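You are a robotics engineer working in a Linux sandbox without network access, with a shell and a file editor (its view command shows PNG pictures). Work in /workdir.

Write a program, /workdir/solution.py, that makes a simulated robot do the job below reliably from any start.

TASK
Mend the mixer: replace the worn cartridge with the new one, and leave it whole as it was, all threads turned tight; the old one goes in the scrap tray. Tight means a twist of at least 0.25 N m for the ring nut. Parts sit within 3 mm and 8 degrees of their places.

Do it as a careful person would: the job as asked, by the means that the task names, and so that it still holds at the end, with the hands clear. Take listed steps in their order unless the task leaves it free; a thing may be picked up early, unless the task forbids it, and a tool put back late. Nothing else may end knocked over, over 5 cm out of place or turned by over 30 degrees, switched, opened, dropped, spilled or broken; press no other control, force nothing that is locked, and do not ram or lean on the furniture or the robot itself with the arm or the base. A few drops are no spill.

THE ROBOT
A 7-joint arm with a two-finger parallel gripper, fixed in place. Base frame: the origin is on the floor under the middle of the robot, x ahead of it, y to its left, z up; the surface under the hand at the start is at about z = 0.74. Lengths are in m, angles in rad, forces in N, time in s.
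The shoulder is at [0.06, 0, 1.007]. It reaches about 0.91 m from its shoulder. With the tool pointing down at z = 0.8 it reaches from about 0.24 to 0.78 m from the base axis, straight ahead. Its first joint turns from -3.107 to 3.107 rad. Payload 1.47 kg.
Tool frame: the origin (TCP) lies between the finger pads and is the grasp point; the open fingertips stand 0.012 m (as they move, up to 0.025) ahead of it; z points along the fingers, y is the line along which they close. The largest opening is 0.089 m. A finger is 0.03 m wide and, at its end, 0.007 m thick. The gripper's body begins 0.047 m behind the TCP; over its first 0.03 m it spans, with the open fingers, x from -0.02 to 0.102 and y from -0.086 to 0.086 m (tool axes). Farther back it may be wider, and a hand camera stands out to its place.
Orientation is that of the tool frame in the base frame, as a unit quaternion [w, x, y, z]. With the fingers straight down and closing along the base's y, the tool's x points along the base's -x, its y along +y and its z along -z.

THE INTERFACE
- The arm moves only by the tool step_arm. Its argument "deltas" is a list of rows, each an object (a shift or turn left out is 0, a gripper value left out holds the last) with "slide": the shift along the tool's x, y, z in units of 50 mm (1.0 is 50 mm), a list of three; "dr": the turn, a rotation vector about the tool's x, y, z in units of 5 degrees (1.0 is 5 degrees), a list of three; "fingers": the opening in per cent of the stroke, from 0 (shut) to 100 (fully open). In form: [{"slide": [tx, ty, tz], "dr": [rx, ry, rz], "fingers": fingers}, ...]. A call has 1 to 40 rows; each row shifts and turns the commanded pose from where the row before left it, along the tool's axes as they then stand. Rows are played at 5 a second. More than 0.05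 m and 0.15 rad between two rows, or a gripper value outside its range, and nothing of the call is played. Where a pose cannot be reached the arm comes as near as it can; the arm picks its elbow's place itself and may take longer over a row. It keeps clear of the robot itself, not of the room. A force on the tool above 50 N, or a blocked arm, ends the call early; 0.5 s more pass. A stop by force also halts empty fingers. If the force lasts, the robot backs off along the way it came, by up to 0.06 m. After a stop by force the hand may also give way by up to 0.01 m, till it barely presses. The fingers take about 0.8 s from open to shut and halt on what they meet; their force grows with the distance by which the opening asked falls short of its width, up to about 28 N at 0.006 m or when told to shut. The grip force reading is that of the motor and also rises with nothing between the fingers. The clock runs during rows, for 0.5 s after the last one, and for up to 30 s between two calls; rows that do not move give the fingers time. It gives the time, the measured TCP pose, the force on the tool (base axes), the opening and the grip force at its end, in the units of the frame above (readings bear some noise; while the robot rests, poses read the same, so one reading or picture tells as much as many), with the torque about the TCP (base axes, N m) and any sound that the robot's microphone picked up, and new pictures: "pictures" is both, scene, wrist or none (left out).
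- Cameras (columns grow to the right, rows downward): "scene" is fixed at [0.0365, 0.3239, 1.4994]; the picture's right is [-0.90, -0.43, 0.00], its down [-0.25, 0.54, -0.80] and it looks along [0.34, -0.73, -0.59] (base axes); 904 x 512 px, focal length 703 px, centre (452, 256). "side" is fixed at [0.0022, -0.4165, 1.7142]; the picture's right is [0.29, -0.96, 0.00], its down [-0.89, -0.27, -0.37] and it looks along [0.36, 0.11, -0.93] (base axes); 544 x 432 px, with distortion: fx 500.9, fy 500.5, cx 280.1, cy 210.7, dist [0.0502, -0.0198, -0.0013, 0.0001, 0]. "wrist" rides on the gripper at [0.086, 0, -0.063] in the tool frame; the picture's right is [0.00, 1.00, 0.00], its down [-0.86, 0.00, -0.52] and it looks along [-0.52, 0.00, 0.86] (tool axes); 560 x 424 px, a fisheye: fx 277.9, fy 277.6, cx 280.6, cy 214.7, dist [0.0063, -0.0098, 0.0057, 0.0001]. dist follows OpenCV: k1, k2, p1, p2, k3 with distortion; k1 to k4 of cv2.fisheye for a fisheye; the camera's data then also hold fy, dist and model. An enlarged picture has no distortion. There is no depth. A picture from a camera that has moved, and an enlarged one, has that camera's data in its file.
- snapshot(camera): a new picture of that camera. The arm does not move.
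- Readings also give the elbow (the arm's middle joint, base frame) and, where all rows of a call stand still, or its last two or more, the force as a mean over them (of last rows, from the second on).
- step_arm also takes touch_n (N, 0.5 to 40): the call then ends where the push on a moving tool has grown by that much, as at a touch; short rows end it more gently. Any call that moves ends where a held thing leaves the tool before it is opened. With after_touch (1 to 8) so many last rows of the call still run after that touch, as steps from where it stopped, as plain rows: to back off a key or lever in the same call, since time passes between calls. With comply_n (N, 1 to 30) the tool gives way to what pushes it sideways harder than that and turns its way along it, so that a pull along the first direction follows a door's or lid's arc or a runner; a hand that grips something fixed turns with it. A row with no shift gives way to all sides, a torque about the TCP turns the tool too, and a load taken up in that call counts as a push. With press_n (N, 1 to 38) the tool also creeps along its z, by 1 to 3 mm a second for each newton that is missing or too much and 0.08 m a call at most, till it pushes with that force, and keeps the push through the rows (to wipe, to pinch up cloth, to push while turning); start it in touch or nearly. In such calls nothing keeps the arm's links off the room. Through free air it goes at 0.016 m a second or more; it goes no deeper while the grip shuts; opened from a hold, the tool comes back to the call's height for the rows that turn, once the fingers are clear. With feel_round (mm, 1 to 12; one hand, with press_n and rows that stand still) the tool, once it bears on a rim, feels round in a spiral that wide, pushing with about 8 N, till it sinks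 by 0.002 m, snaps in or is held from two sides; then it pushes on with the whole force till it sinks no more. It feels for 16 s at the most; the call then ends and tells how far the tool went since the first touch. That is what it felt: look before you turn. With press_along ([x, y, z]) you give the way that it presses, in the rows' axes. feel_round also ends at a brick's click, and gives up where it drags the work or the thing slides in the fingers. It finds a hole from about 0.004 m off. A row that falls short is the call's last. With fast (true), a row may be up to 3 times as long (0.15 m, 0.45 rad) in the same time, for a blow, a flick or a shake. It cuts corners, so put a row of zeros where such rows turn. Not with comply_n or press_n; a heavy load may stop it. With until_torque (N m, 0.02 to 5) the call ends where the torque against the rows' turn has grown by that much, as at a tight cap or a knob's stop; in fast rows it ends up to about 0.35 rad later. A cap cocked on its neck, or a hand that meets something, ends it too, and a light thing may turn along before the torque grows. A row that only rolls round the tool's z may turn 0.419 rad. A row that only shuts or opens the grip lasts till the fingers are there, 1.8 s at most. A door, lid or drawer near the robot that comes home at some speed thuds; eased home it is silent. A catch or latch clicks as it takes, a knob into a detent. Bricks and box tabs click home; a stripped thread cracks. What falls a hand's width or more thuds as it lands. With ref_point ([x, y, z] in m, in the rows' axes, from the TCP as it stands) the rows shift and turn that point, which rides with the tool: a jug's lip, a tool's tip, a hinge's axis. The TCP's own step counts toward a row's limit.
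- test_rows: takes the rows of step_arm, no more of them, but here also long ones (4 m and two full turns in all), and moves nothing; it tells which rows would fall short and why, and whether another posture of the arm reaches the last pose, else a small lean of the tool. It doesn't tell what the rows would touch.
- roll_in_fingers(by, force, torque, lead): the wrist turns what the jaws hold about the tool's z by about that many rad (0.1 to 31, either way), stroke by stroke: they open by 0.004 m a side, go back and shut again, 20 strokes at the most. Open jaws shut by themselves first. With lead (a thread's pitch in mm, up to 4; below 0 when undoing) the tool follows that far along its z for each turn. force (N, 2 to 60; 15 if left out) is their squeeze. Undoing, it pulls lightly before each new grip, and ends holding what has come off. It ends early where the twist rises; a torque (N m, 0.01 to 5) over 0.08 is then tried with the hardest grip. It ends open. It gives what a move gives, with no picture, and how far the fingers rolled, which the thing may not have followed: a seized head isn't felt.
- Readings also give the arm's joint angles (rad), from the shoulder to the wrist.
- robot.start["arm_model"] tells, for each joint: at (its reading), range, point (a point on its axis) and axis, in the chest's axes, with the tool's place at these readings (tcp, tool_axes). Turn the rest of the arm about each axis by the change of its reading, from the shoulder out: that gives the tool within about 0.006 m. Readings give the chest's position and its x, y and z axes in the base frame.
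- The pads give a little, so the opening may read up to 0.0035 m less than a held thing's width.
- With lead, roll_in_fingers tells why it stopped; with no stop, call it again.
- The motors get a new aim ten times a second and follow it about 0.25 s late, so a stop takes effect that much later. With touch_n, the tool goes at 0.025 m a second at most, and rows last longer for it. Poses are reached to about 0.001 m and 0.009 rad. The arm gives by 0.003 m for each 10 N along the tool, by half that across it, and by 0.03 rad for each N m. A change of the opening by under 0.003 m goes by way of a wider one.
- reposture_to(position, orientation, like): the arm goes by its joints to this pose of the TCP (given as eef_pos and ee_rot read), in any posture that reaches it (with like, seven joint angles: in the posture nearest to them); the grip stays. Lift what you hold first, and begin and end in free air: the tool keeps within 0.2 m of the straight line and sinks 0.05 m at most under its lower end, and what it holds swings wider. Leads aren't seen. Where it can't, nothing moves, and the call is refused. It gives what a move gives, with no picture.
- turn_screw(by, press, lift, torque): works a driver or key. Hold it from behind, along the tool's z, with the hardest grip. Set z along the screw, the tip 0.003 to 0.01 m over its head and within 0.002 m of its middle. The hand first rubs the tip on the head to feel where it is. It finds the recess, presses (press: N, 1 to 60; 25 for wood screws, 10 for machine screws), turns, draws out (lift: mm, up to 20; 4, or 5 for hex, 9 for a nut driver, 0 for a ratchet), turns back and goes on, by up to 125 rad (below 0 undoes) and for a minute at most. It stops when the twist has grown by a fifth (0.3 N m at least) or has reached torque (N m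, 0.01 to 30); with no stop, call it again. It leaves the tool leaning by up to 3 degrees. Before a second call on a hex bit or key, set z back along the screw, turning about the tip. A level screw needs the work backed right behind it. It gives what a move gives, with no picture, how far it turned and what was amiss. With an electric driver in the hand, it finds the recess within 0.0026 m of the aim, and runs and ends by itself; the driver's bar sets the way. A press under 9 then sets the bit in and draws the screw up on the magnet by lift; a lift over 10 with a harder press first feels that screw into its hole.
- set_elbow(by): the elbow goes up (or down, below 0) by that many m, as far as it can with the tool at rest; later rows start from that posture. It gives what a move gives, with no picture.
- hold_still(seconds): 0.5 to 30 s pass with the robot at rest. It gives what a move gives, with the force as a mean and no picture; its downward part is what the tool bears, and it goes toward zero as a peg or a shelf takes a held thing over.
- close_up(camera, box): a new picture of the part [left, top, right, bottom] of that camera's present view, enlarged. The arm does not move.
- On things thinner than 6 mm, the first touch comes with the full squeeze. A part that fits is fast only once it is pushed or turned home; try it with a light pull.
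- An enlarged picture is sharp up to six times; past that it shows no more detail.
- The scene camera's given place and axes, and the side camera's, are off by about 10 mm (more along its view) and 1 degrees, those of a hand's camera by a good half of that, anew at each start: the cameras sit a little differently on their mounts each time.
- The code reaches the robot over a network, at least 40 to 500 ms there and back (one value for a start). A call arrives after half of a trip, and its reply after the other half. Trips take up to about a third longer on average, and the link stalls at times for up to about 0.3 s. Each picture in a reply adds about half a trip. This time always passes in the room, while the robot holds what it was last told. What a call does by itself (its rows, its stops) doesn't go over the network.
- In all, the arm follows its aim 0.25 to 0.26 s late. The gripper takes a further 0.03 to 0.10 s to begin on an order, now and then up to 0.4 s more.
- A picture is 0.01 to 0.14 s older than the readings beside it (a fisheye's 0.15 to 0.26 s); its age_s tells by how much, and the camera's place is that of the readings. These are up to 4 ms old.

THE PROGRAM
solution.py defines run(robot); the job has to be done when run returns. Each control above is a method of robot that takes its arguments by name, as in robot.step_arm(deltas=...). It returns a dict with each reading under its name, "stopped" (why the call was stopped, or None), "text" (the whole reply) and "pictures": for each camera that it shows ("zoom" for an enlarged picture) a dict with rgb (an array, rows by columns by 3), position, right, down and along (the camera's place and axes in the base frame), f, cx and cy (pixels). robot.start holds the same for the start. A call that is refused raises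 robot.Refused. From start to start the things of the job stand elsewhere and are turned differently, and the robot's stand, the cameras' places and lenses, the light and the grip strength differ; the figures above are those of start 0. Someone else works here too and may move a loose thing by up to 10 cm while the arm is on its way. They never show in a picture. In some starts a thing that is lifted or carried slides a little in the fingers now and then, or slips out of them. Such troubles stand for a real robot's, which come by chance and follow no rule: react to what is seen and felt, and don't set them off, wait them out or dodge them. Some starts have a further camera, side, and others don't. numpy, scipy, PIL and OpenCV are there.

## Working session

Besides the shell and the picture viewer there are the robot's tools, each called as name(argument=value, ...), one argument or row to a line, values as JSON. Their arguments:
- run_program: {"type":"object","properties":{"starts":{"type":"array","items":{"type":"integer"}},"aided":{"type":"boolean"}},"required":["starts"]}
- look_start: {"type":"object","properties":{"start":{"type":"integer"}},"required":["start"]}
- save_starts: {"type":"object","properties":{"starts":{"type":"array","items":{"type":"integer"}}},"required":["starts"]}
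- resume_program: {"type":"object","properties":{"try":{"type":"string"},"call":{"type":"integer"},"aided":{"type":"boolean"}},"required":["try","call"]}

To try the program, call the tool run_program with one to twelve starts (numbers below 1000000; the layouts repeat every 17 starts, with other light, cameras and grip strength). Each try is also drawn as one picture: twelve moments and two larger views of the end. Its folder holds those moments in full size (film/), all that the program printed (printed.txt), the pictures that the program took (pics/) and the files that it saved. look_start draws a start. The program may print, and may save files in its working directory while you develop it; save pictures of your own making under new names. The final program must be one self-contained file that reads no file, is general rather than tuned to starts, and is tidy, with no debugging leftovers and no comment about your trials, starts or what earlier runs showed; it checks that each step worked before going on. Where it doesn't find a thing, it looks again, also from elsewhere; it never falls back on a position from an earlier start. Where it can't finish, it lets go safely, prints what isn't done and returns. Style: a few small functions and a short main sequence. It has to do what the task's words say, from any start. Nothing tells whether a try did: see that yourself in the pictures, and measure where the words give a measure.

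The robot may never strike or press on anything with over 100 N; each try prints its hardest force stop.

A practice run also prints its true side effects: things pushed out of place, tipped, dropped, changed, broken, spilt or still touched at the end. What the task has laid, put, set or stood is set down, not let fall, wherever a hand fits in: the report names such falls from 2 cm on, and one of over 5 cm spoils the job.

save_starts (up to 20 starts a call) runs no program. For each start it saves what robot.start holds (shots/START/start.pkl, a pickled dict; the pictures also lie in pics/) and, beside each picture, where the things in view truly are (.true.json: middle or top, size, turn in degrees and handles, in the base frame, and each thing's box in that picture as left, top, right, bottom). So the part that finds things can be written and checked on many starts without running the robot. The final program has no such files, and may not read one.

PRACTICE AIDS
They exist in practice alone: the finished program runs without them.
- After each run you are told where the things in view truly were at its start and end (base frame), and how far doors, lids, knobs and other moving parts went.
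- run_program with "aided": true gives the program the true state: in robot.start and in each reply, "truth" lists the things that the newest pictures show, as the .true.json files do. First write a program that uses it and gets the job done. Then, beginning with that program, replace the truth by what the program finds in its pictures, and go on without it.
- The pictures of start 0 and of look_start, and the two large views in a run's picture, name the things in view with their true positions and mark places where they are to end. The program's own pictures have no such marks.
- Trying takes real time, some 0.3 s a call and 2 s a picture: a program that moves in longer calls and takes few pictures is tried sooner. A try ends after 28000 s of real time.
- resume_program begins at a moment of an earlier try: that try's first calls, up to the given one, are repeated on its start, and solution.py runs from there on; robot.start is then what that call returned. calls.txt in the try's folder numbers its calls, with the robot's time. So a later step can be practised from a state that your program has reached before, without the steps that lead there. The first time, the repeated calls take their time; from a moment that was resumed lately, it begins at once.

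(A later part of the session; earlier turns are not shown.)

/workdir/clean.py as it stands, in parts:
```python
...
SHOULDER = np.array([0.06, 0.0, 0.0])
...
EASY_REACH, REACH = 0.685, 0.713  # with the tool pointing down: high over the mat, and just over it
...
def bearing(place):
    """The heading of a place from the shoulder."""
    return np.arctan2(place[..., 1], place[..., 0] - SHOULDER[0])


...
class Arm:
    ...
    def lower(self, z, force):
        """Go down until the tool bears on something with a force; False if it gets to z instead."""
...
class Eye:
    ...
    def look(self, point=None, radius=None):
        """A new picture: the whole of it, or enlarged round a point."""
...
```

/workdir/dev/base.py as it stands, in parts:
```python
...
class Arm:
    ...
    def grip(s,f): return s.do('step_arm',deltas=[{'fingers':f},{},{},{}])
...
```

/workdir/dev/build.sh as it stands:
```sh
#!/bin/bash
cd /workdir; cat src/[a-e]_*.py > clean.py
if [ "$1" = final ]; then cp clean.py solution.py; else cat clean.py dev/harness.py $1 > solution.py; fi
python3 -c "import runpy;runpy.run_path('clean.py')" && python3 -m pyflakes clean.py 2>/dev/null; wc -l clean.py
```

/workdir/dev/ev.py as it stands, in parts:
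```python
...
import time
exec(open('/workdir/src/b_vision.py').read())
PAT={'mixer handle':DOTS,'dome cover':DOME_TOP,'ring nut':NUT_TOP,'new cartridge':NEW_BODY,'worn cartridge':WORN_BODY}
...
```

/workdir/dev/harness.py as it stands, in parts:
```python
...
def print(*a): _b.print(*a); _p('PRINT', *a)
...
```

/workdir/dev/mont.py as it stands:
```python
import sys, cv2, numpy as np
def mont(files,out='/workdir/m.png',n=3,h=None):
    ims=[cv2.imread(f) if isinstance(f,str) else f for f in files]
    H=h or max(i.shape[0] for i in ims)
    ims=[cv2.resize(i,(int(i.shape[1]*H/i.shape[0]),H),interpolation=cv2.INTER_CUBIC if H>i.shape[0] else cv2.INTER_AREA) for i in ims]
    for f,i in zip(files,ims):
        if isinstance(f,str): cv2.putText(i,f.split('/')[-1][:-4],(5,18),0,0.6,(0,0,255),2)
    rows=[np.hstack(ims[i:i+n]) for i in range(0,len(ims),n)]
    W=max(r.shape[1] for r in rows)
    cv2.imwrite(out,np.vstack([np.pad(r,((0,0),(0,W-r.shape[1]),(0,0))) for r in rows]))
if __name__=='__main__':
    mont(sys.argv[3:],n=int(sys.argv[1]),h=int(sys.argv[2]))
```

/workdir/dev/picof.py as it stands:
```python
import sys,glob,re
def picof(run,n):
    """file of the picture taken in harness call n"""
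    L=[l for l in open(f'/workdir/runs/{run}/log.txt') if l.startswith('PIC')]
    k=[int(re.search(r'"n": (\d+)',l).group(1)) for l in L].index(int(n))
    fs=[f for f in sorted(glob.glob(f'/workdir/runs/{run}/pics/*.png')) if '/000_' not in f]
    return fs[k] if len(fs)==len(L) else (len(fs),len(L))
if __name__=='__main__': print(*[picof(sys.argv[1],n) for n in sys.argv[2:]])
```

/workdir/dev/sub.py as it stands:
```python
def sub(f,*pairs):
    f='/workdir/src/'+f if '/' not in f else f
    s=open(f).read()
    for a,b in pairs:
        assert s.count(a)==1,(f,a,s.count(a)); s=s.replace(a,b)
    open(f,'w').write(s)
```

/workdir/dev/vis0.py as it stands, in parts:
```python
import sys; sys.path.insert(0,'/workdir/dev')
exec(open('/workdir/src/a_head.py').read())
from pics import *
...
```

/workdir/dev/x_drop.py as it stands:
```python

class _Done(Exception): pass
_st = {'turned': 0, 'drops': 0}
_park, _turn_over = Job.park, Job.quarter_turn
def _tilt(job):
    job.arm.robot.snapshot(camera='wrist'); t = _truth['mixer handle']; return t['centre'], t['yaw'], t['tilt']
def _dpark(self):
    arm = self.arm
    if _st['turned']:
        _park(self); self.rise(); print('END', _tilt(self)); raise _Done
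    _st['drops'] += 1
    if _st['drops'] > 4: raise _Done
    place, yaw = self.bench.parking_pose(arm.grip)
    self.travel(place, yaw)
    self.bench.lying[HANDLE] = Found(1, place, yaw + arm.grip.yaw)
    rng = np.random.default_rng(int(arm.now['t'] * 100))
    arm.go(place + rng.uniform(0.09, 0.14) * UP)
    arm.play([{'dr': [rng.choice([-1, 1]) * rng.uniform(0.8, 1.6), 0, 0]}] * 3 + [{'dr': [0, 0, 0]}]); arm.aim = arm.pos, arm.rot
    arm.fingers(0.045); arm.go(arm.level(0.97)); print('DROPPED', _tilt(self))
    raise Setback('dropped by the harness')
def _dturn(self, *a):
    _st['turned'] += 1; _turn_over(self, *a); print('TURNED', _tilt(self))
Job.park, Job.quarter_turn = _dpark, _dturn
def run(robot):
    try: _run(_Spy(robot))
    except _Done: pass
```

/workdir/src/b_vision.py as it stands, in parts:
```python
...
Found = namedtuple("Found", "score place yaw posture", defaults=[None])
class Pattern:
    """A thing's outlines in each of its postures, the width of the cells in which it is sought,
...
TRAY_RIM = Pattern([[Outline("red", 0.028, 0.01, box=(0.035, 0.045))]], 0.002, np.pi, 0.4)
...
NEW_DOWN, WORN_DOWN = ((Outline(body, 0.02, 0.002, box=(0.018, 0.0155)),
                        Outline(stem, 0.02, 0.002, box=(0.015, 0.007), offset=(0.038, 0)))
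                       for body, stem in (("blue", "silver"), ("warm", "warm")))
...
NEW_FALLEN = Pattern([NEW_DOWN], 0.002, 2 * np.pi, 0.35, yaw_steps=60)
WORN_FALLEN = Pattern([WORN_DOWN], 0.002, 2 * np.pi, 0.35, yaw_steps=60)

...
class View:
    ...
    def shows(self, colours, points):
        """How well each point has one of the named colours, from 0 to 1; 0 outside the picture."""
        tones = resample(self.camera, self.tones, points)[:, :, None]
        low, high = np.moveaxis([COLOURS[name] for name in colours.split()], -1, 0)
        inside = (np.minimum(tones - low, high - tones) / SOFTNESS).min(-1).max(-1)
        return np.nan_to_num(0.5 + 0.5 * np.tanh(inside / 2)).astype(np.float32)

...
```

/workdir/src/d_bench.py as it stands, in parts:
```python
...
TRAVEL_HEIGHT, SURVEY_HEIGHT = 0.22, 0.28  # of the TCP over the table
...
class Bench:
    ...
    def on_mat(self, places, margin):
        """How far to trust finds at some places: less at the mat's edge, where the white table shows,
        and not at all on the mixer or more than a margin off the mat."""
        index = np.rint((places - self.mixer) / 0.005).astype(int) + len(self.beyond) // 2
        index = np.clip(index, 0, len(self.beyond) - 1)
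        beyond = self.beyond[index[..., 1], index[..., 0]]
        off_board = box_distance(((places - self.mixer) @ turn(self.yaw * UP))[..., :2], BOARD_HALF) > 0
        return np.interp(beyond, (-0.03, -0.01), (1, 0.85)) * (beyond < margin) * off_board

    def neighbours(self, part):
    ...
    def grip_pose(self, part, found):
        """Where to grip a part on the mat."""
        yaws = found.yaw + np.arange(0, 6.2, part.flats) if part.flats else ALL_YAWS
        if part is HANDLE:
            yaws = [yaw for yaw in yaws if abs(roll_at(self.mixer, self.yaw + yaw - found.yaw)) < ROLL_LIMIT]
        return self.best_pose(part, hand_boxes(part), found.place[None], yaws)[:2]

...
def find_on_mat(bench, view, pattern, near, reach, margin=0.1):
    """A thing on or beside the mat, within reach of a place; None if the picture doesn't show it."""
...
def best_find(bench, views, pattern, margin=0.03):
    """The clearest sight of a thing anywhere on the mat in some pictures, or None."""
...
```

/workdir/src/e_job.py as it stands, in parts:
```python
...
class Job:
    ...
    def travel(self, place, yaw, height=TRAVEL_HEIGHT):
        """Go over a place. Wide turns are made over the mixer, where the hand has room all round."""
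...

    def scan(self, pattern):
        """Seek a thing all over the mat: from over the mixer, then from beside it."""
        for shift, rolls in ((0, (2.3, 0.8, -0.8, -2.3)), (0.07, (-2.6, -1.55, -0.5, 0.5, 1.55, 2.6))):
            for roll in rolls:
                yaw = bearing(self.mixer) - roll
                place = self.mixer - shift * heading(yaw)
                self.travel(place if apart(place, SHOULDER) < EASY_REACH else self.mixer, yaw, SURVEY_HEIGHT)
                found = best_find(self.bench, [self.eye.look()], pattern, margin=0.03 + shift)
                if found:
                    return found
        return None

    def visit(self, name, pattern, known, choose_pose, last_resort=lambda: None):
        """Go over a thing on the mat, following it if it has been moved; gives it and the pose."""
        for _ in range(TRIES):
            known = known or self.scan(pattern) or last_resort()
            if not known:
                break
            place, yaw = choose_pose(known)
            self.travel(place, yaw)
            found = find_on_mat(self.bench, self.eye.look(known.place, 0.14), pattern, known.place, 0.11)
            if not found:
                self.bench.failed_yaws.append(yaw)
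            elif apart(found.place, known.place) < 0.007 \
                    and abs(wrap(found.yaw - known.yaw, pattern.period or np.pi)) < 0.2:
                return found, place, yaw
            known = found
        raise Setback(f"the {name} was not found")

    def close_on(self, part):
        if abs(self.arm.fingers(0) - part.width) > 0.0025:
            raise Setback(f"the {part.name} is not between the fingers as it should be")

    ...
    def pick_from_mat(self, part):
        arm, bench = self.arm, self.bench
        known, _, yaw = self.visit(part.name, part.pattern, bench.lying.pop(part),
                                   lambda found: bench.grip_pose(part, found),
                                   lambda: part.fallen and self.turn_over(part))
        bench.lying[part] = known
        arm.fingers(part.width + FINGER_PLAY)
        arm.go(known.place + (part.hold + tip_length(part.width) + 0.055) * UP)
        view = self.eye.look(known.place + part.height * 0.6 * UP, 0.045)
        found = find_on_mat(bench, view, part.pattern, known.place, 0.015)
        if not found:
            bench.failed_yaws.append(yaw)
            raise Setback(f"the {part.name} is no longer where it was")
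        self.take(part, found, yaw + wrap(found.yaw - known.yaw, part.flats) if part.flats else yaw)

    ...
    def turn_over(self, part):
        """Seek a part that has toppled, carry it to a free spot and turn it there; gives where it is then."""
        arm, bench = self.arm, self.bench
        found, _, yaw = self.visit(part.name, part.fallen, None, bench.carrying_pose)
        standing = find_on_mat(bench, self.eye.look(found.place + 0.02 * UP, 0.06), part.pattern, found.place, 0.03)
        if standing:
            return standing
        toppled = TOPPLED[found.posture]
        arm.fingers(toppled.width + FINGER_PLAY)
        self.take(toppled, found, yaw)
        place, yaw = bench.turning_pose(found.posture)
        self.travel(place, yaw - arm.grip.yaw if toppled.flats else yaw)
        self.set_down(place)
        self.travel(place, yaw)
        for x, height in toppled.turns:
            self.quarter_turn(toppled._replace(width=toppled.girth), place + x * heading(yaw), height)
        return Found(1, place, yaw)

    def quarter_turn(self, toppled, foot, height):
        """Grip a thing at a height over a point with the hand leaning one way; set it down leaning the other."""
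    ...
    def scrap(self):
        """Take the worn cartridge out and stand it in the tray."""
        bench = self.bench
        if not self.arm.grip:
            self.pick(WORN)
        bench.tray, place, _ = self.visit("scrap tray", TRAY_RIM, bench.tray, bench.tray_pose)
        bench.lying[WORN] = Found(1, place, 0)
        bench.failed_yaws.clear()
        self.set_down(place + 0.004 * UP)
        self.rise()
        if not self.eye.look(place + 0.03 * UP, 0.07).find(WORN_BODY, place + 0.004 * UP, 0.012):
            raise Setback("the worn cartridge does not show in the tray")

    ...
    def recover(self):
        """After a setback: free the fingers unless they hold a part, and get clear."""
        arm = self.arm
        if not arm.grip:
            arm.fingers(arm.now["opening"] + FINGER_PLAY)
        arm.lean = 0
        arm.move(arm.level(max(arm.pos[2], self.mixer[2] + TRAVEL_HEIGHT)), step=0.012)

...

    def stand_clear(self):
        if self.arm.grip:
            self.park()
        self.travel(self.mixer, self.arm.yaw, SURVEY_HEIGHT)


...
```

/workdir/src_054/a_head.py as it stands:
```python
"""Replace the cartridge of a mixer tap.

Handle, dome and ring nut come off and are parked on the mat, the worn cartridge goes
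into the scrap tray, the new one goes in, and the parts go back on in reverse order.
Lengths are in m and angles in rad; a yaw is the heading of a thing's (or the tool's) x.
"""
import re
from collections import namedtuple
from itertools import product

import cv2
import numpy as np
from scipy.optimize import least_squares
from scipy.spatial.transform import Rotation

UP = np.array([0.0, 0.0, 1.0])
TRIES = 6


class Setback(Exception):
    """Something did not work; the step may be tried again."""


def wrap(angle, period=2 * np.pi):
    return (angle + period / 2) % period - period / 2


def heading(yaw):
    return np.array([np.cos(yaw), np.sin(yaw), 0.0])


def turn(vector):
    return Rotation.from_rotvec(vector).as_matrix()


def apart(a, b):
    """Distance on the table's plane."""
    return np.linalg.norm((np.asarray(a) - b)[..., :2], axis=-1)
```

```bash
cd /workdir; grep -n "PRINT" runs/057_start4/log.txt | head -20; awk '/PRINT LAID \(\[0.325/{f=1} f&&!/^PIC/{print; n++} n>75{exit}' runs/057_start4/log.txt | cut -c1-190
```

```text
186:PRINT TURNED ([0.285, 0.315, 0.764], 112.0, 90)
188:PRINT LAID ([0.285, 0.315, 0.764], 112.0, 90)
312:PRINT Setback: the ring nut was not found
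437:PRINT Setback: the ring nut was not found
562:PRINT Setback: the ring nut was not found
566:PRINT NUT False ([0.285, 0.315, 0.764], 112.0, 90)
592:PRINT LAID ([0.325, 0.334, 0.757], 41.0, 102)
687:PRINT Setback: the toppled cartridge did not come to stand
703:PRINT Setback: the toppled cartridge did not come to stand
712:PRINT Setback: the toppled cartridge did not come to stand
715:PRINT WORN False ([0.554, 0.451, 0.968], -109.0, 53)
732:PRINT Setback: the fingers met something on their way to the new cartridge
762:PRINT LAID ([0.316, 0.328, 0.758], 112.0, 90)
875:PRINT TURNED ([0.271, 0.393, 0.777], -106.0, 0)
914:PRINT NEW True ([0.466, 0.395, 0.777], 135.0, 0)
PRINT LAID ([0.325, 0.334, 0.757], 41.0, 102)
POSE worn cartridge 1 [-0.06  -0.161] yaw 135 room 0.031
  #490 repo scrap>pick_from_mat>visit>travel t748 [0.3783, 0.3544, 0.9577] y-157.6 F [0.3, -0.3, -0.1] T -0.02 o 0.0597 j 0.639 -2.67  
  #491 step scrap>pick_from_mat>visit>travel t750 [0.3649, 0.4841, 0.9579] y-157.6 F [-0.2, 0.5, 0.1] T 0.0 o 0.0597 j 0.668 -2.342  
  #492 step scrap>pick_from_mat>visit>travel t752 [0.3654, 0.4853, 0.9602] y135.0 F [-0.1, -0.1, -0.1] T 0.03 o 0.0597 j 0.496 -1.216  
  #493 step scrap>pick_from_mat>visit>travel t754 [0.3036, 0.3242, 0.9597] y135.0 F [-0.6, -0.1, -0.6] T -0.01 o 0.0597 j 0.452 -1.524  
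  #494 step scrap>pick_from_mat>visit t755 [0.3035, 0.3248, 0.9598] y135.0 F [0.7, -0.7, -0.2] T -0.01 o 0.0597 j 0.454 -1.522  
FIND 495 worn cartridge reach 0.110 none 
  #496 step scrap>pick_from_mat>visit>scan>travel t757 [0.366, 0.4842, 1.0184] y135.0 F [-0.1, 0.3, -0.3] T -0.01 o 0.0597 j 0.532 -1.227  
  #497 step scrap>pick_from_mat>visit>scan>travel t764 [0.3653, 0.4848, 1.0191] y-73.9 F [0.2, 0.0, -0.4] T -0.03 o 0.0597 j 0.084 2.32  
  #498 step scrap>pick_from_mat>visit>scan>travel t764 [0.3653, 0.4847, 1.0189] y-73.7 F [0.3, 0.9, 0.2] T 0.01 o 0.0597 j 0.084 2.318  
  #499 step scrap>pick_from_mat>visit>scan t765 [0.3653, 0.4847, 1.0189] y-73.7 F [-0.2, -0.1, 0.3] T -0.02 o 0.0597 j 0.084 2.318  
FIND 500 worn cartridge reach 0.250 none 
  #501 step scrap>pick_from_mat>visit>scan>travel t768 [0.3657, 0.4853, 1.0211] y11.9 F [0.2, -0.5, -1.4] T 0.02 o 0.0597 j 0.271 0.86  
  #502 step scrap>pick_from_mat>visit>scan>travel t769 [0.3657, 0.4843, 1.0211] y11.7 F [0.1, -0.2, -0.6] T -0.01 o 0.0597 j 0.269 0.862  
  #503 step scrap>pick_from_mat>visit>scan t770 [0.3656, 0.4844, 1.0211] y11.7 F [-0.7, 0.5, 0.2] T 0.02 o 0.0597 j 0.269 0.862  
FIND 504 worn cartridge reach 0.250 none 
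  #505 step scrap>pick_from_mat>visit>scan>travel t773 [0.3658, 0.4849, 1.0185] y103.6 F [1.3, -0.5, 0.1] T -0.01 o 0.0597 j 0.478 -0.693  
  #506 step scrap>pick_from_mat>visit>scan>travel t774 [0.3642, 0.485, 1.0202] y103.5 F [0.6, 0.8, 0.1] T 0.01 o 0.0597 j 0.48 -0.688  
  #507 step scrap>pick_from_mat>visit>scan t775 [0.3644, 0.485, 1.0198] y103.5 F [-1.2, 0.0, -0.5] T 0.03 o 0.0597 j 0.48 -0.688  
FIND 508 worn cartridge reach 0.250 none 
  #509 step scrap>pick_from_mat>visit>scan>travel t778 [0.3656, 0.4837, 1.0197] y-170.0 F [0.2, -0.1, -0.1] T 0.0 o 0.0597 j 0.653 -2.159  
  #510 step scrap>pick_from_mat>visit>scan>travel t779 [0.3655, 0.484, 1.0197] y-170.1 F [0.1, -1.2, -0.9] T 0.02 o 0.0597 j 0.651 -2.155  
  #511 step scrap>pick_from_mat>visit>scan t780 [0.3655, 0.484, 1.0197] y-170.1 F [0.3, 0.9, 0.2] T 0.02 o 0.0597 j 0.651 -2.155  
FIND 512 worn cartridge reach 0.250 none 
  #513 repo scrap>pick_from_mat>visit>scan>travel t782 [0.3658, 0.4841, 1.0198] y-170.1 F [-0.8, -0.7, -0.2] T -0.03 o 0.0597 j 0.035 -2.299  
  #514 step scrap>pick_from_mat>visit>scan>travel t783 [0.3644, 0.4844, 1.02] y-153.2 F [-0.8, 0.2, 0.9] T 0.01 o 0.0597 j 0.084 -2.583  
  #515 step scrap>pick_from_mat>visit>scan>travel t784 [0.4285, 0.5167, 1.0206] y-153.3 F [0.5, -0.2, 0.1] T -0.02 o 0.0597 j 0.075 -2.635  
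  #516 step scrap>pick_from_mat>visit>scan t785 [0.4282, 0.5168, 1.0211] y-153.3 F [0.3, 0.6, -0.1] T -0.02 o 0.0597 j 0.075 -2.635  
FIND 517 worn cartridge reach 0.320 none 
  #518 step scrap>pick_from_mat>visit>scan>travel t787 [0.3651, 0.4849, 1.0192] y-153.3 F [0.4, 0.1, -0.4] T 0.0 o 0.0597 j 0.108 -2.576  
  #519 step scrap>pick_from_mat>visit>scan>travel t789 [0.3656, 0.4847, 1.0186] y146.5 F [0.4, -0.6, 0.7] T 0.01 o 0.0597 j -0.054 -1.562  
  #520 step scrap>pick_from_mat>visit>scan>travel t790 [0.4245, 0.4459, 1.0193] y146.8 F [0.3, 0.8, 0.1] T 0.0 o 0.0597 j -0.08 -1.695  
  #521 step scrap>pick_from_mat>visit>scan t791 [0.4245, 0.4459, 1.0193] y146.8 F [0.8, 0.9, 0.0] T 0.02 o 0.0597 j -0.08 -1.693  
FIND 522 worn cartridge reach 0.320 none 
  #523 step scrap>pick_from_mat>visit>scan>travel t792 [0.3649, 0.486, 1.02] y146.8 F [-0.3, 0.8, -0.2] T -0.01 o 0.0597 j -0.028 -1.555  
  #524 step scrap>pick_from_mat>visit>scan>travel t795 [0.3641, 0.4842, 1.0195] y86.4 F [0.3, -0.6, -0.4] T 0.0 o 0.0597 j -0.124 -0.52  
  #525 step scrap>pick_from_mat>visit>scan>travel t796 [0.3606, 0.4155, 1.0192] y86.5 F [-0.1, 0.0, 0.8] T -0.06 o 0.0597 j -0.136 -0.576  
  #526 step scrap>pick_from_mat>visit>scan t797 [0.3607, 0.416, 1.0189] y86.5 F [0.1, 0.1, -0.4] T -0.01 o 0.0597 j -0.136 -0.576  
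FIND 527 worn cartridge reach 0.320 none 
  #528 step scrap>pick_from_mat>visit>scan>travel t798 [0.3655, 0.4849, 1.0209] y86.3 F [-0.7, 0.3, 0.5] T -0.02 o 0.0597 j -0.176 -0.538  
  #529 step scrap>pick_from_mat>visit>scan>travel t800 [0.3651, 0.4837, 1.0203] y28.9 F [0.1, 0.7, -0.1] T 0.02 o 0.0597 j -0.267 0.447  
  #530 step scrap>pick_from_mat>visit>scan>travel t802 [0.3044, 0.4494, 1.0191] y29.5 F [0.2, 0.0, -0.4] T -0.02 o 0.0597 j -0.232 0.539  
  #531 step scrap>pick_from_mat>visit>scan t802 [0.3047, 0.4499, 1.0192] y29.5 F [-0.8, 0.0, -0.6] T -0.04 o 0.0597 j -0.232 0.538  
FIND 532 worn cartridge reach 0.320 none 
  #533 step scrap>pick_from_mat>visit>scan>travel t804 [0.367, 0.4849, 1.0182] y29.4 F [0.0, 0.6, 0.0] T 0.0 o 0.0597 j -0.246 0.44  
  #534 step scrap>pick_from_mat>visit>scan>travel t806 [0.3646, 0.4853, 1.0205] y-31.2 F [-0.8, 0.3, -0.2] T 0.01 o 0.0597 j -0.408 1.463  
  #535 step scrap>pick_from_mat>visit>scan>travel t808 [0.304, 0.5208, 1.0196] y-31.1 F [-0.9, -0.3, -0.2] T -0.02 o 0.0597 j -0.36 1.593  
  #536 step scrap>pick_from_mat>visit>scan t808 [0.3037, 0.5212, 1.0197] y-31.0 F [0.2, 0.1, 0.0] T -0.03 o 0.0597 j -0.36 1.593  
FIND 537 worn cartridge reach 0.320 none 
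  #538 step scrap>pick_from_mat>visit>scan>travel t810 [0.3652, 0.4847, 1.0189] y-31.0 F [0.2, 0.9, 0.0] T 0.03 o 0.0597 j -0.386 1.463  
  #539 step scrap>pick_from_mat>visit>scan>travel t812 [0.3653, 0.4852, 1.0205] y-91.0 F [-0.4, 0.6, -0.1] T 0.0 o 0.0597 j -0.562 2.471  
  #540 step scrap>pick_from_mat>visit>scan>travel t814 [0.3667, 0.5551, 1.0199] y-91.0 F [-0.5, 1.6, -0.6] T 0.02 o 0.0597 j -0.499 2.515  
  #541 step scrap>pick_from_mat>visit>scan t814 [0.3667, 0.5551, 1.02] y-91.0 F [-0.2, -0.1, 0.5] T -0.04 o 0.0597 j -0.499 2.513  
FIND 542 worn cartridge reach 0.320 none 
  #543 step scrap>pick_from_mat>visit>turn_over>visit>scan>travel t816 [0.3648, 0.484, 1.0207] y-91.0 F [-0.4, 0.6, -0.1] T -0.01 o 0.0597 j -0.545 2.475  
  #544 step scrap>pick_from_mat>visit>turn_over>visit>scan>travel t817 [0.3659, 0.4846, 1.0201] y-73.9 F [0.6, 0.4, -0.4] T -0.03 o 0.0597 j -0.494 2.185  
  #545 step scrap>pick_from_mat>visit>turn_over>visit>scan>travel t818 [0.3652, 0.4844, 1.0202] y-74.0 F [-0.6, 0.7, 0.3] T 0.0 o 0.0597 j -0.494 2.189  
  #546 step scrap>pick_from_mat>visit>turn_over>visit>scan t819 [0.3652, 0.4844, 1.0201] y-74.0 F [-0.7, 0.2, -0.4] T 0.0 o 0.0597 j -0.494 2.189  
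FIND 547 fallen worn reach 0.250 0.47 [0.3086 0.3254 0.7397] 
POSE toppled cartridge 1 [-0.056 -0.16 ] yaw 24 room -0.017
  #548 step scrap>pick_from_mat>visit>turn_over>visit>travel t824 [0.365, 0.4852, 0.9595] y23.7 F [0.4, -0.3, -0.3] T -0.02 o 0.0597 j -0.258 0.534  
  #549 step scrap>pick_from_mat>visit>turn_over>visit>travel t826 [0.3082, 0.3258, 0.9586] y23.5 F [-0.1, -0.7, 0.0] T 0.03 o 0.0597 j -0.339 0.567  
  #550 step scrap>pick_from_mat>visit>turn_over>visit t827 [0.3086, 0.3266, 0.9588] y23.5 F [0.0, 0.8, -0.3] T 0.02 o 0.0597 j -0.339 0.567  
FIND 551 fallen worn reach 0.110 0.45 [0.3096 0.3251 0.7397] 
  #552 step scrap>pick_from_mat>visit>turn_over t830 [0.3086, 0.3266, 0.9588] y23.5 F [0.2, -1.0, 0.4] T 0.01 o 0.0597 j -0.339 0.567  
FIND 553 worn cartridge reach 0.030 none 
  #554 step scrap>pick_from_mat>visit>turn_over t831 [0.3086, 0.3266, 0.9588] y23.5 F [1.0, 0.7, -0.4] T 0.0 o 0.0529 j -0.339 0.567  
  #555 step scrap>pick_from_mat>visit>turn_over>grasp t833 [0.3114, 0.3254, 0.8076] y23.5 F [0.8, 0.1, 0.1] T -0.04 o 0.0529 j -0.319 0.468  
  #556 step scrap>pick_from_mat>visit>turn_over>grasp t834 [0.3098, 0.3253, 0.8069] y23.5 F [0.2, 0.7, 0.2] T 0.01 o 0.0529 j -0.318 0.473  
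  #557 step scrap>pick_from_mat>visit>turn_over>grasp touch_n t836 [0.3084, 0.324, 0.7721] y23.5 F [0.2, -0.6, -0.1] T 0.01 o 0.0529 j -0.29 0.428  
  #558 step scrap>pick_from_mat>visit>turn_over>grasp t838 [0.3082, 0.3242, 0.7723] y23.5 F [0.7, 0.1, 0.4] T 0.0 o 0.0347 j -0.29 0.428  
  #559 step scrap>pick_from_mat>visit>turn_over>lift t839 [0.3081, 0.3238, 0.785] y23.5 F [-0.1, 0.2, -0.3] T 0.0 o 0.0347 j -0.298 0.447  
  #560 step scrap>pick_from_mat>visit>turn_over>lift t843 [0.3085, 0.3223, 0.9605] y23.5 F [-0.2, 0.5, -1.1] T -0.02 o 0.0347 j -0.337 0.572  
POSE toppled cartridge 1382 [-0.06  -0.161] yaw -157 room 0.005
  #561 step scrap>pick_from_mat>visit>turn_over>travel t856 [0.3654, 0.486, 0.9612] y23.7 F [0.8, 0.7, -0.4] T 0.0 o 0.0347 j -0.276 0.529  
```

```bash
cd /workdir; grep -n "PRINT\|fallen worn" runs/057_start7/log.txt | sed -n 8,60p | cut -c1-150;  grep -n "PRINT\|fallen worn" runs/057_start12/log.txt | sed -n 8,60p | cut -c1-150
```

```text
604:PRINT NUT False ([0.315, -0.266, 0.761], 162.0, 39)
624:PRINT LAY FAILED the worn cartridge slipped out of the fingers
700:PRINT Setback: the worn cartridge was not found
775:PRINT Setback: the worn cartridge was not found
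852:PRINT Setback: the worn cartridge was not found
856:PRINT WORN False ([0.53, -0.369, 0.758], 11.0, 90)
882:PRINT LAY FAILED the hand did not get to [ 0.545 -0.325  0.86 ]
896:PRINT NEW True ([0.346, -0.466, 0.777], 135.0, 0)
416:PRINT LAID ([0.244, -0.493, 0.758], 90.0, 90)
485:FIND 400 fallen worn reach 0.250 0.40 [ 0.5839 -0.4722  0.74  ] 
491:FIND 404 fallen worn reach 0.110 0.42 [ 0.6046 -0.4072  0.74  ] 
499:FIND 410 fallen worn reach 0.110 0.36 [ 0.6519 -0.4664  0.74  ] 
501:PRINT Setback: [ 0.652 -0.466  0.74 ] is out of reach
571:FIND 468 fallen worn reach 0.250 0.40 [ 0.5896 -0.4134  0.74  ] 
577:FIND 472 fallen worn reach 0.110 none 
583:FIND 477 fallen worn reach 0.250 0.40 [ 0.5896 -0.4134  0.74  ] 
589:FIND 481 fallen worn reach 0.110 none 
595:FIND 486 fallen worn reach 0.250 0.39 [ 0.5856 -0.4732  0.74  ] 
601:FIND 490 fallen worn reach 0.110 0.44 [ 0.6069 -0.4077  0.74  ] 
602:PRINT Setback: the worn cartridge was not found
675:FIND 551 fallen worn reach 0.250 0.40 [ 0.5901 -0.4132  0.74  ] 
681:FIND 555 fallen worn reach 0.110 0.39 [ 0.5796 -0.4734  0.74  ] 
688:FIND 560 fallen worn reach 0.110 0.44 [ 0.6111 -0.4079  0.74  ] 
694:FIND 564 fallen worn reach 0.110 none 
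695:PRINT Setback: the worn cartridge was not found
699:PRINT WORN False ([0.244, -0.493, 0.758], 90.0, 90)
725:PRINT LAID ([0.009, -0.552, 0.018], -63.0, 90)
846:PRINT Setback: the new cartridge was not found
970:PRINT Setback: the new cartridge was not found
1093:PRINT Setback: the new cartridge was not found
1097:PRINT NEW False ([0.009, -0.552, 0.018], -63.0, 90)
```

```bash
cd /workdir; sed -n 676,688p runs/057_start4/log.txt | cut -c1-200; grep "^FIND" runs/057_start7/log.txt | sed -n '/worn/p' | head -30; python3 dev/mont.py 3 420 $(python3 dev/picof.py 057_start4 553) $(python3 dev/picof.py 057_start12 400 404) $(grep "^FIND" runs/057_start7/log.txt | grep worn | awk '{print $2}' | sed -n '1p;3p;4p' | xargs python3 dev/picof.py 057_start7)
```

```text
  #557 step scrap>pick_from_mat>visit>turn_over>grasp touch_n t836 [0.3084, 0.324, 0.7721] y23.5 F [0.2, -0.6, -0.1] T 0.01 o 0.0529 j -0.29 0.428  
  #558 step scrap>pick_from_mat>visit>turn_over>grasp t838 [0.3082, 0.3242, 0.7723] y23.5 F [0.7, 0.1, 0.4] T 0.0 o 0.0347 j -0.29 0.428  
  #559 step scrap>pick_from_mat>visit>turn_over>lift t839 [0.3081, 0.3238, 0.785] y23.5 F [-0.1, 0.2, -0.3] T 0.0 o 0.0347 j -0.298 0.447  
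  #560 step scrap>pick_from_mat>visit>turn_over>lift t843 [0.3085, 0.3223, 0.9605] y23.5 F [-0.2, 0.5, -1.1] T -0.02 o 0.0347 j -0.337 0.572  
POSE toppled cartridge 1382 [-0.06  -0.161] yaw -157 room 0.005
  #561 step scrap>pick_from_mat>visit>turn_over>travel t856 [0.3654, 0.486, 0.9612] y23.7 F [0.8, 0.7, -0.4] T 0.0 o 0.0347 j -0.276 0.529  
  #562 step scrap>pick_from_mat>visit>turn_over>travel t861 [0.3648, 0.4861, 0.9606] y-155.9 F [0.1, 0.1, 0.3] T 0.04 o 0.0347 j 0.12 -2.522  
  #563 step scrap>pick_from_mat>visit>turn_over>travel t865 [0.3051, 0.3242, 0.9599] y-155.9 F [0.4, -0.2, -0.6] T 0.03 o 0.0347 j 0.096 -2.655  
  #564 step scrap>pick_from_mat>visit>turn_over>set_down t868 [0.312, 0.327, 0.8021] y-156.1 F [3.9, -0.6, 15.2] T 0.03 o 0.034 j 0.11 -2.635  
  #565 step scrap>pick_from_mat>visit>turn_over>set_down t869 [0.304, 0.3242, 0.7889] y-155.6 F [2.2, -0.1, 8.9] T 0.01 o 0.034 j 0.117 -2.625  
  #566 step scrap>pick_from_mat>visit>turn_over>set_down touch_n t872 [0.3023, 0.3236, 0.7656] y-155.6 F [-0.1, 0.4, 0.6] T 0.04 o 0.034 j 0.113 -2.597  stopped in row 12: the force on the tool change
PRINT Setback: the toppled cartridge did not come to stand
  #567 step recover t876 [0.3019, 0.3227, 0.9605] y-155.6 F [0.3, 0.3, -1.1] T 0.03 o 0.034 j 0.133 -2.663  
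FIND 526 worn cartridge reach 0.260 none 
FIND 530 worn cartridge reach 0.260 none 
FIND 534 worn cartridge reach 0.260 0.45 [ 0.5255 -0.3487  0.7398] err 20.8
FIND 537 worn cartridge reach 0.110 none 
FIND 542 worn cartridge reach 0.260 none 
FIND 546 worn cartridge reach 0.260 none 
FIND 550 worn cartridge reach 0.260 0.44 [ 0.5255 -0.3485  0.7398] err 21.0
FIND 553 worn cartridge reach 0.110 none 
FIND 558 worn cartridge reach 0.260 none 
FIND 562 worn cartridge reach 0.260 none 
FIND 566 worn cartridge reach 0.260 0.45 [ 0.5255 -0.3487  0.7398] err 20.8
FIND 569 worn cartridge reach 0.110 none 
FIND 583 worn cartridge reach 0.260 none 
FIND 587 worn cartridge reach 0.260 none 
FIND 591 worn cartridge reach 0.260 0.44 [ 0.5255 -0.3488  0.7398] err 20.7
FIND 594 worn cartridge reach 0.110 none 
FIND 599 worn cartridge reach 0.260 none 
FIND 603 worn cartridge reach 0.260 none 
FIND 607 worn cartridge reach 0.260 0.44 [ 0.5255 -0.3487  0.7398] err 20.8
FIND 611 worn cartridge reach 0.110 none 
FIND 616 worn cartridge reach 0.260 none 
FIND 620 worn cartridge reach 0.260 none 
FIND 624 worn cartridge reach 0.260 0.44 [ 0.5255 -0.3485  0.7398] err 21.0
FIND 627 worn cartridge reach 0.110 none 
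FIND 642 worn cartridge reach 0.260 none 
FIND 646 worn cartridge reach 0.260 none 
FIND 650 worn cartridge reach 0.260 0.44 [ 0.5255 -0.3487  0.7398] err 20.8
FIND 654 worn cartridge reach 0.110 none 
FIND 659 worn cartridge reach 0.260 none 
FIND 663 worn cartridge reach 0.260 none 
```

View /workdir/m.png

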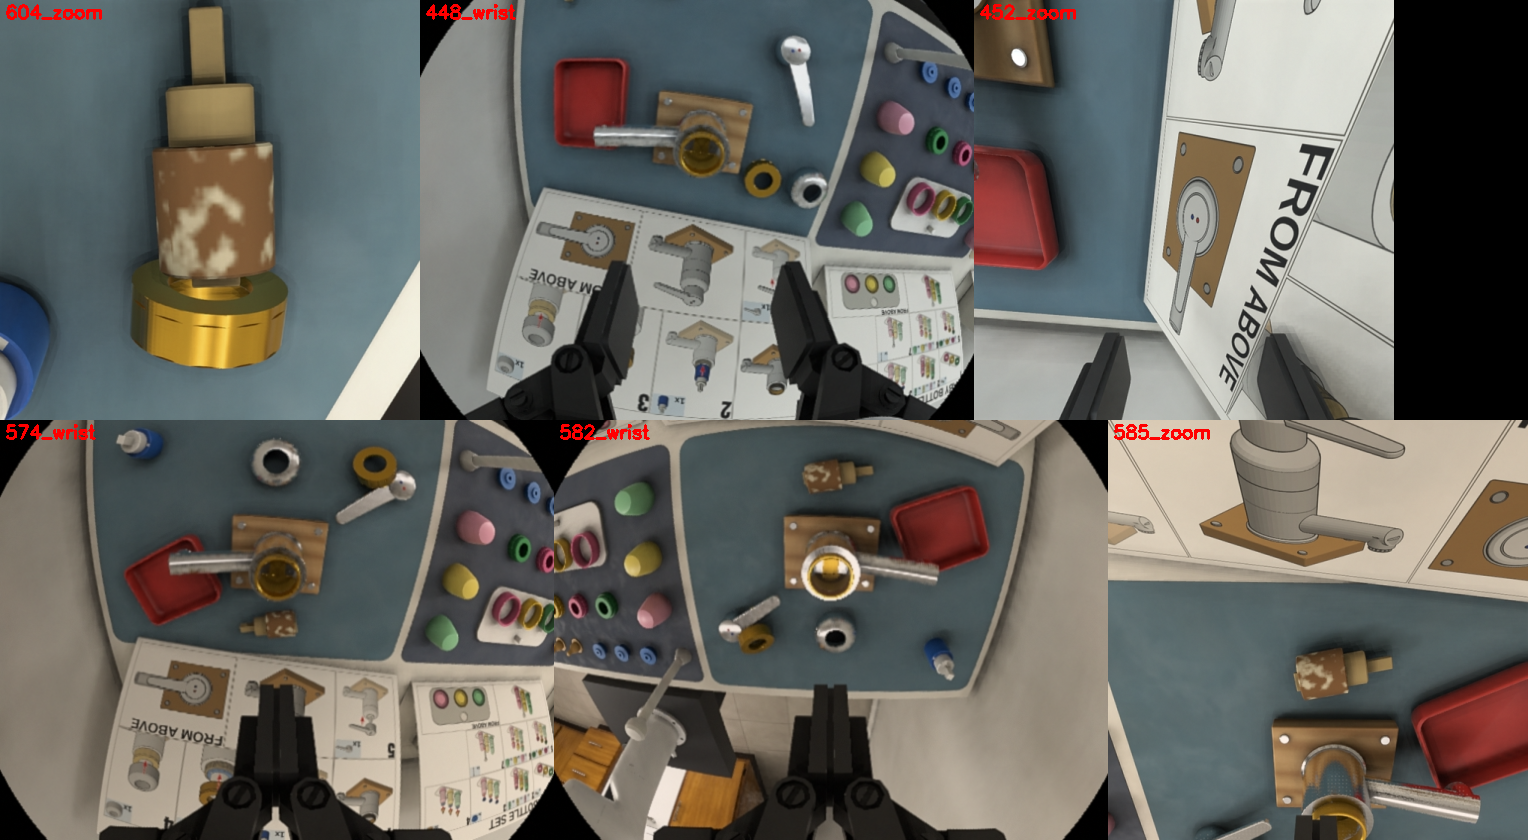

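```bash
cd /workdir; cat > /tmp/e3.py <<'EOF'
exec(open('/workdir/dev/sub.py').read())
sub('a_head.py', ('from itertools import product', 'from itertools import chain, product'))
sub('b_vision.py', ('WORN_FALLEN = Pattern([WORN_DOWN], 0.002, 2 * np.pi, 0.35', 'WORN_FALLEN = Pattern([WORN_DOWN], 0.002, 2 * np.pi, 0.42'))
sub('d_bench.py',
 ('''        and not at all on the mixer or more than a margin off the mat."""''',
  '''        and not at all on the mixer's board, out of reach, or more than a margin off the mat."""'''),
 ('''        return np.interp(beyond, (-0.03, -0.01), (1, 0.85)) * (beyond < margin) * off_board
''','''        possible = off_board & (apart(places, SHOULDER) < REACH) & (beyond < margin)
        return np.interp(beyond, (-0.03, -0.01), (1, 0.85)) * possible
'''))
s = open('/workdir/src/e_job.py').read()
a = s.index('    def scan('); b = s.index('    def close_on(')
s = s[:a] + '''    def scan(self, pattern):
        """Look all over the mat, from over the mixer and then from beside it; yields what each view shows."""
        for shift, rolls in ((0, (2.3, 0.8, -0.8, -2.3)), (0.07, (-2.6, -1.55, -0.5, 0.5, 1.55, 2.6))):
            for roll in rolls:
                yaw = bearing(self.mixer) - roll
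                place = self.mixer - shift * heading(yaw)
                self.travel(place if apart(place, SHOULDER) < EASY_REACH else self.mixer, yaw, SURVEY_HEIGHT)
                yield best_find(self.bench, [self.eye.look()], pattern, margin=0.03 + shift)

    def visit(self, pattern, known, choose_pose):
        """Go over a thing on the mat, following it if it has been moved and seeking it if it is lost.
        Gives it and the pose chosen for it, or None."""
        for known in chain([known], self.scan(pattern)):
            for _ in range(4 if known else 0):
                place, yaw = choose_pose(known)
                self.travel(place, yaw)
                found = find_on_mat(self.bench, self.eye.look(known.place, 0.14), pattern, known.place, 0.11)
                if not found:
                    self.bench.failed_yaws.append(yaw)
                    break
                if apart(found.place, known.place) < 0.007 \\
                        and abs(wrap(found.yaw - known.yaw, pattern.period or np.pi)) < 0.2:
                    return found, place, yaw
                known = found
        return None

''' + s[b:]
open('/workdir/src/e_job.py', 'w').write(s)
sub('e_job.py',
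 ('''        known, _, yaw = self.visit(part.name, part.pattern, bench.lying.pop(part),
                                   lambda found: bench.grip_pose(part, found),
                                   lambda: part.fallen and self.turn_over(part))
        bench.lying[part] = known
''', '''        sighting = self.visit(part.pattern, bench.lying.pop(part), lambda found: bench.grip_pose(part, found))
        if not sighting:
            self.turn_over(part)
            raise Setback(f"the {part.name} had toppled and is to be taken up anew")
        bench.lying[part], _, yaw = known, _, _ = sighting
'''),
 ('''        """Seek a part that has toppled, carry it to a free spot and turn it there; gives where it is then."""
        arm, bench = self.arm, self.bench
        found, _, yaw = self.visit(part.name, part.fallen, None, bench.carrying_pose)
        standing = find_on_mat(bench, self.eye.look(found.place + 0.02 * UP, 0.06), part.pattern, found.place, 0.03)
        if standing:
            return standing
''', '''        """Seek a part that has toppled, carry it to a free spot and stand it up there."""
        arm, bench = self.arm, self.bench
        sighting = part.fallen and self.visit(part.fallen, None, bench.carrying_pose)
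        if not sighting:
            raise Setback(f"the {part.name} was not found")
        found, _, yaw = sighting
        view = self.eye.look(found.place + 0.02 * UP, 0.06)
        bench.lying[part] = find_on_mat(bench, view, part.pattern, found.place, 0.03)
        if bench.lying[part]:
            return
'''),
 ('''        return Found(1, place, yaw)

    def quarter_turn''', '''        bench.lying[part] = Found(1, place, yaw)

    def quarter_turn'''),
 ('''        bench.tray, place, _ = self.visit("scrap tray", TRAY_RIM, bench.tray, bench.tray_pose)
''', '''        sighting = self.visit(TRAY_RIM, bench.tray, bench.tray_pose)
        if not sighting:
            raise Setback("the scrap tray was not found")
        bench.tray, place, _ = sighting
'''),
 ('''        """After a setback: free the fingers unless they hold a part, and get clear."""
        arm = self.arm
        if not arm.grip:
''', '''        """After a setback: free the fingers unless they hold a part upright, and get clear."""
        arm = self.arm
        if arm.grip and isinstance(arm.grip.part, Toppled):
            arm.lower(self.mixer[2] + 0.02, 4)
            arm.grip = None
        if not arm.grip:
'''),
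 ('''        for _ in range(TRIES):
            try:
                step(*args)
                return True
            except (Setback, self.arm.robot.Refused) as setback:
                print("Setback:", setback)
                self.recover()
        return False
''', '''        for count in range(TRIES):
            try:
                if count:
                    self.recover()
                step(*args)
                return True
            except (Setback, self.arm.robot.Refused) as setback:
                print("Setback:", setback)
        return False
'''),
 ('''    def stand_clear(self):
''', '''    def stand_clear(self):
        self.recover()
'''),
)
EOF
python3 /tmp/e3.py; dev/build.sh; sed -n '/def pick_from_mat/,/def pick_from_mixer/p' src/e_job.py
```

```text
1113 clean.py
    def pick_from_mat(self, part):
        arm, bench = self.arm, self.bench
        sighting = self.visit(part.pattern, bench.lying.pop(part), lambda found: bench.grip_pose(part, found))
        if not sighting:
            self.turn_over(part)
            raise Setback(f"the {part.name} had toppled and is to be taken up anew")
        bench.lying[part], _, yaw = known, _, _ = sighting
        arm.fingers(part.width + FINGER_PLAY)
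        arm.go(known.place + (part.hold + tip_length(part.width) + 0.055) * UP)
        view = self.eye.look(known.place + part.height * 0.6 * UP, 0.045)
        found = find_on_mat(bench, view, part.pattern, known.place, 0.015)
        if not found:
            bench.failed_yaws.append(yaw)
            raise Setback(f"the {part.name} is no longer where it was")
        self.take(part, found, yaw + wrap(found.yaw - known.yaw, part.flats) if part.flats else yaw)

    def pick_from_mixer(self, part):
```

```bash
cd /workdir; cat > /tmp/e4.py <<'EOF'
exec(open('/workdir/dev/sub.py').read())
sub('e_job.py',
 ('''    def pick_from_mat(self, part):
        arm, bench = self.arm, self.bench
        sighting = self.visit(part.pattern, bench.lying.pop(part), lambda found: bench.grip_pose(part, found))
        if not sighting:
            self.turn_over(part)
            raise Setback(f"the {part.name} had toppled and is to be taken up anew")
        bench.lying[part], _, yaw = known, _, _ = sighting
''', '''    def find_standing(self, part):
        """Go over a part on the mat, standing it up first if it has toppled; gives the yaw for gripping it."""
        bench = self.bench
        for _ in range(3):
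            sighting = self.visit(part.pattern, bench.lying.pop(part), lambda found: bench.grip_pose(part, found))
            if sighting:
                bench.lying[part], _, yaw = sighting
                return yaw
            self.turn_over(part)
        raise Setback(f"the {part.name} does not stand up")

    def pick_from_mat(self, part):
        arm, bench = self.arm, self.bench
        yaw = self.find_standing(part)
        known = bench.lying[part]
'''))
EOF
python3 /tmp/e4.py; dev/build.sh dev/x_drop.py
```

```text
1121 clean.py
```

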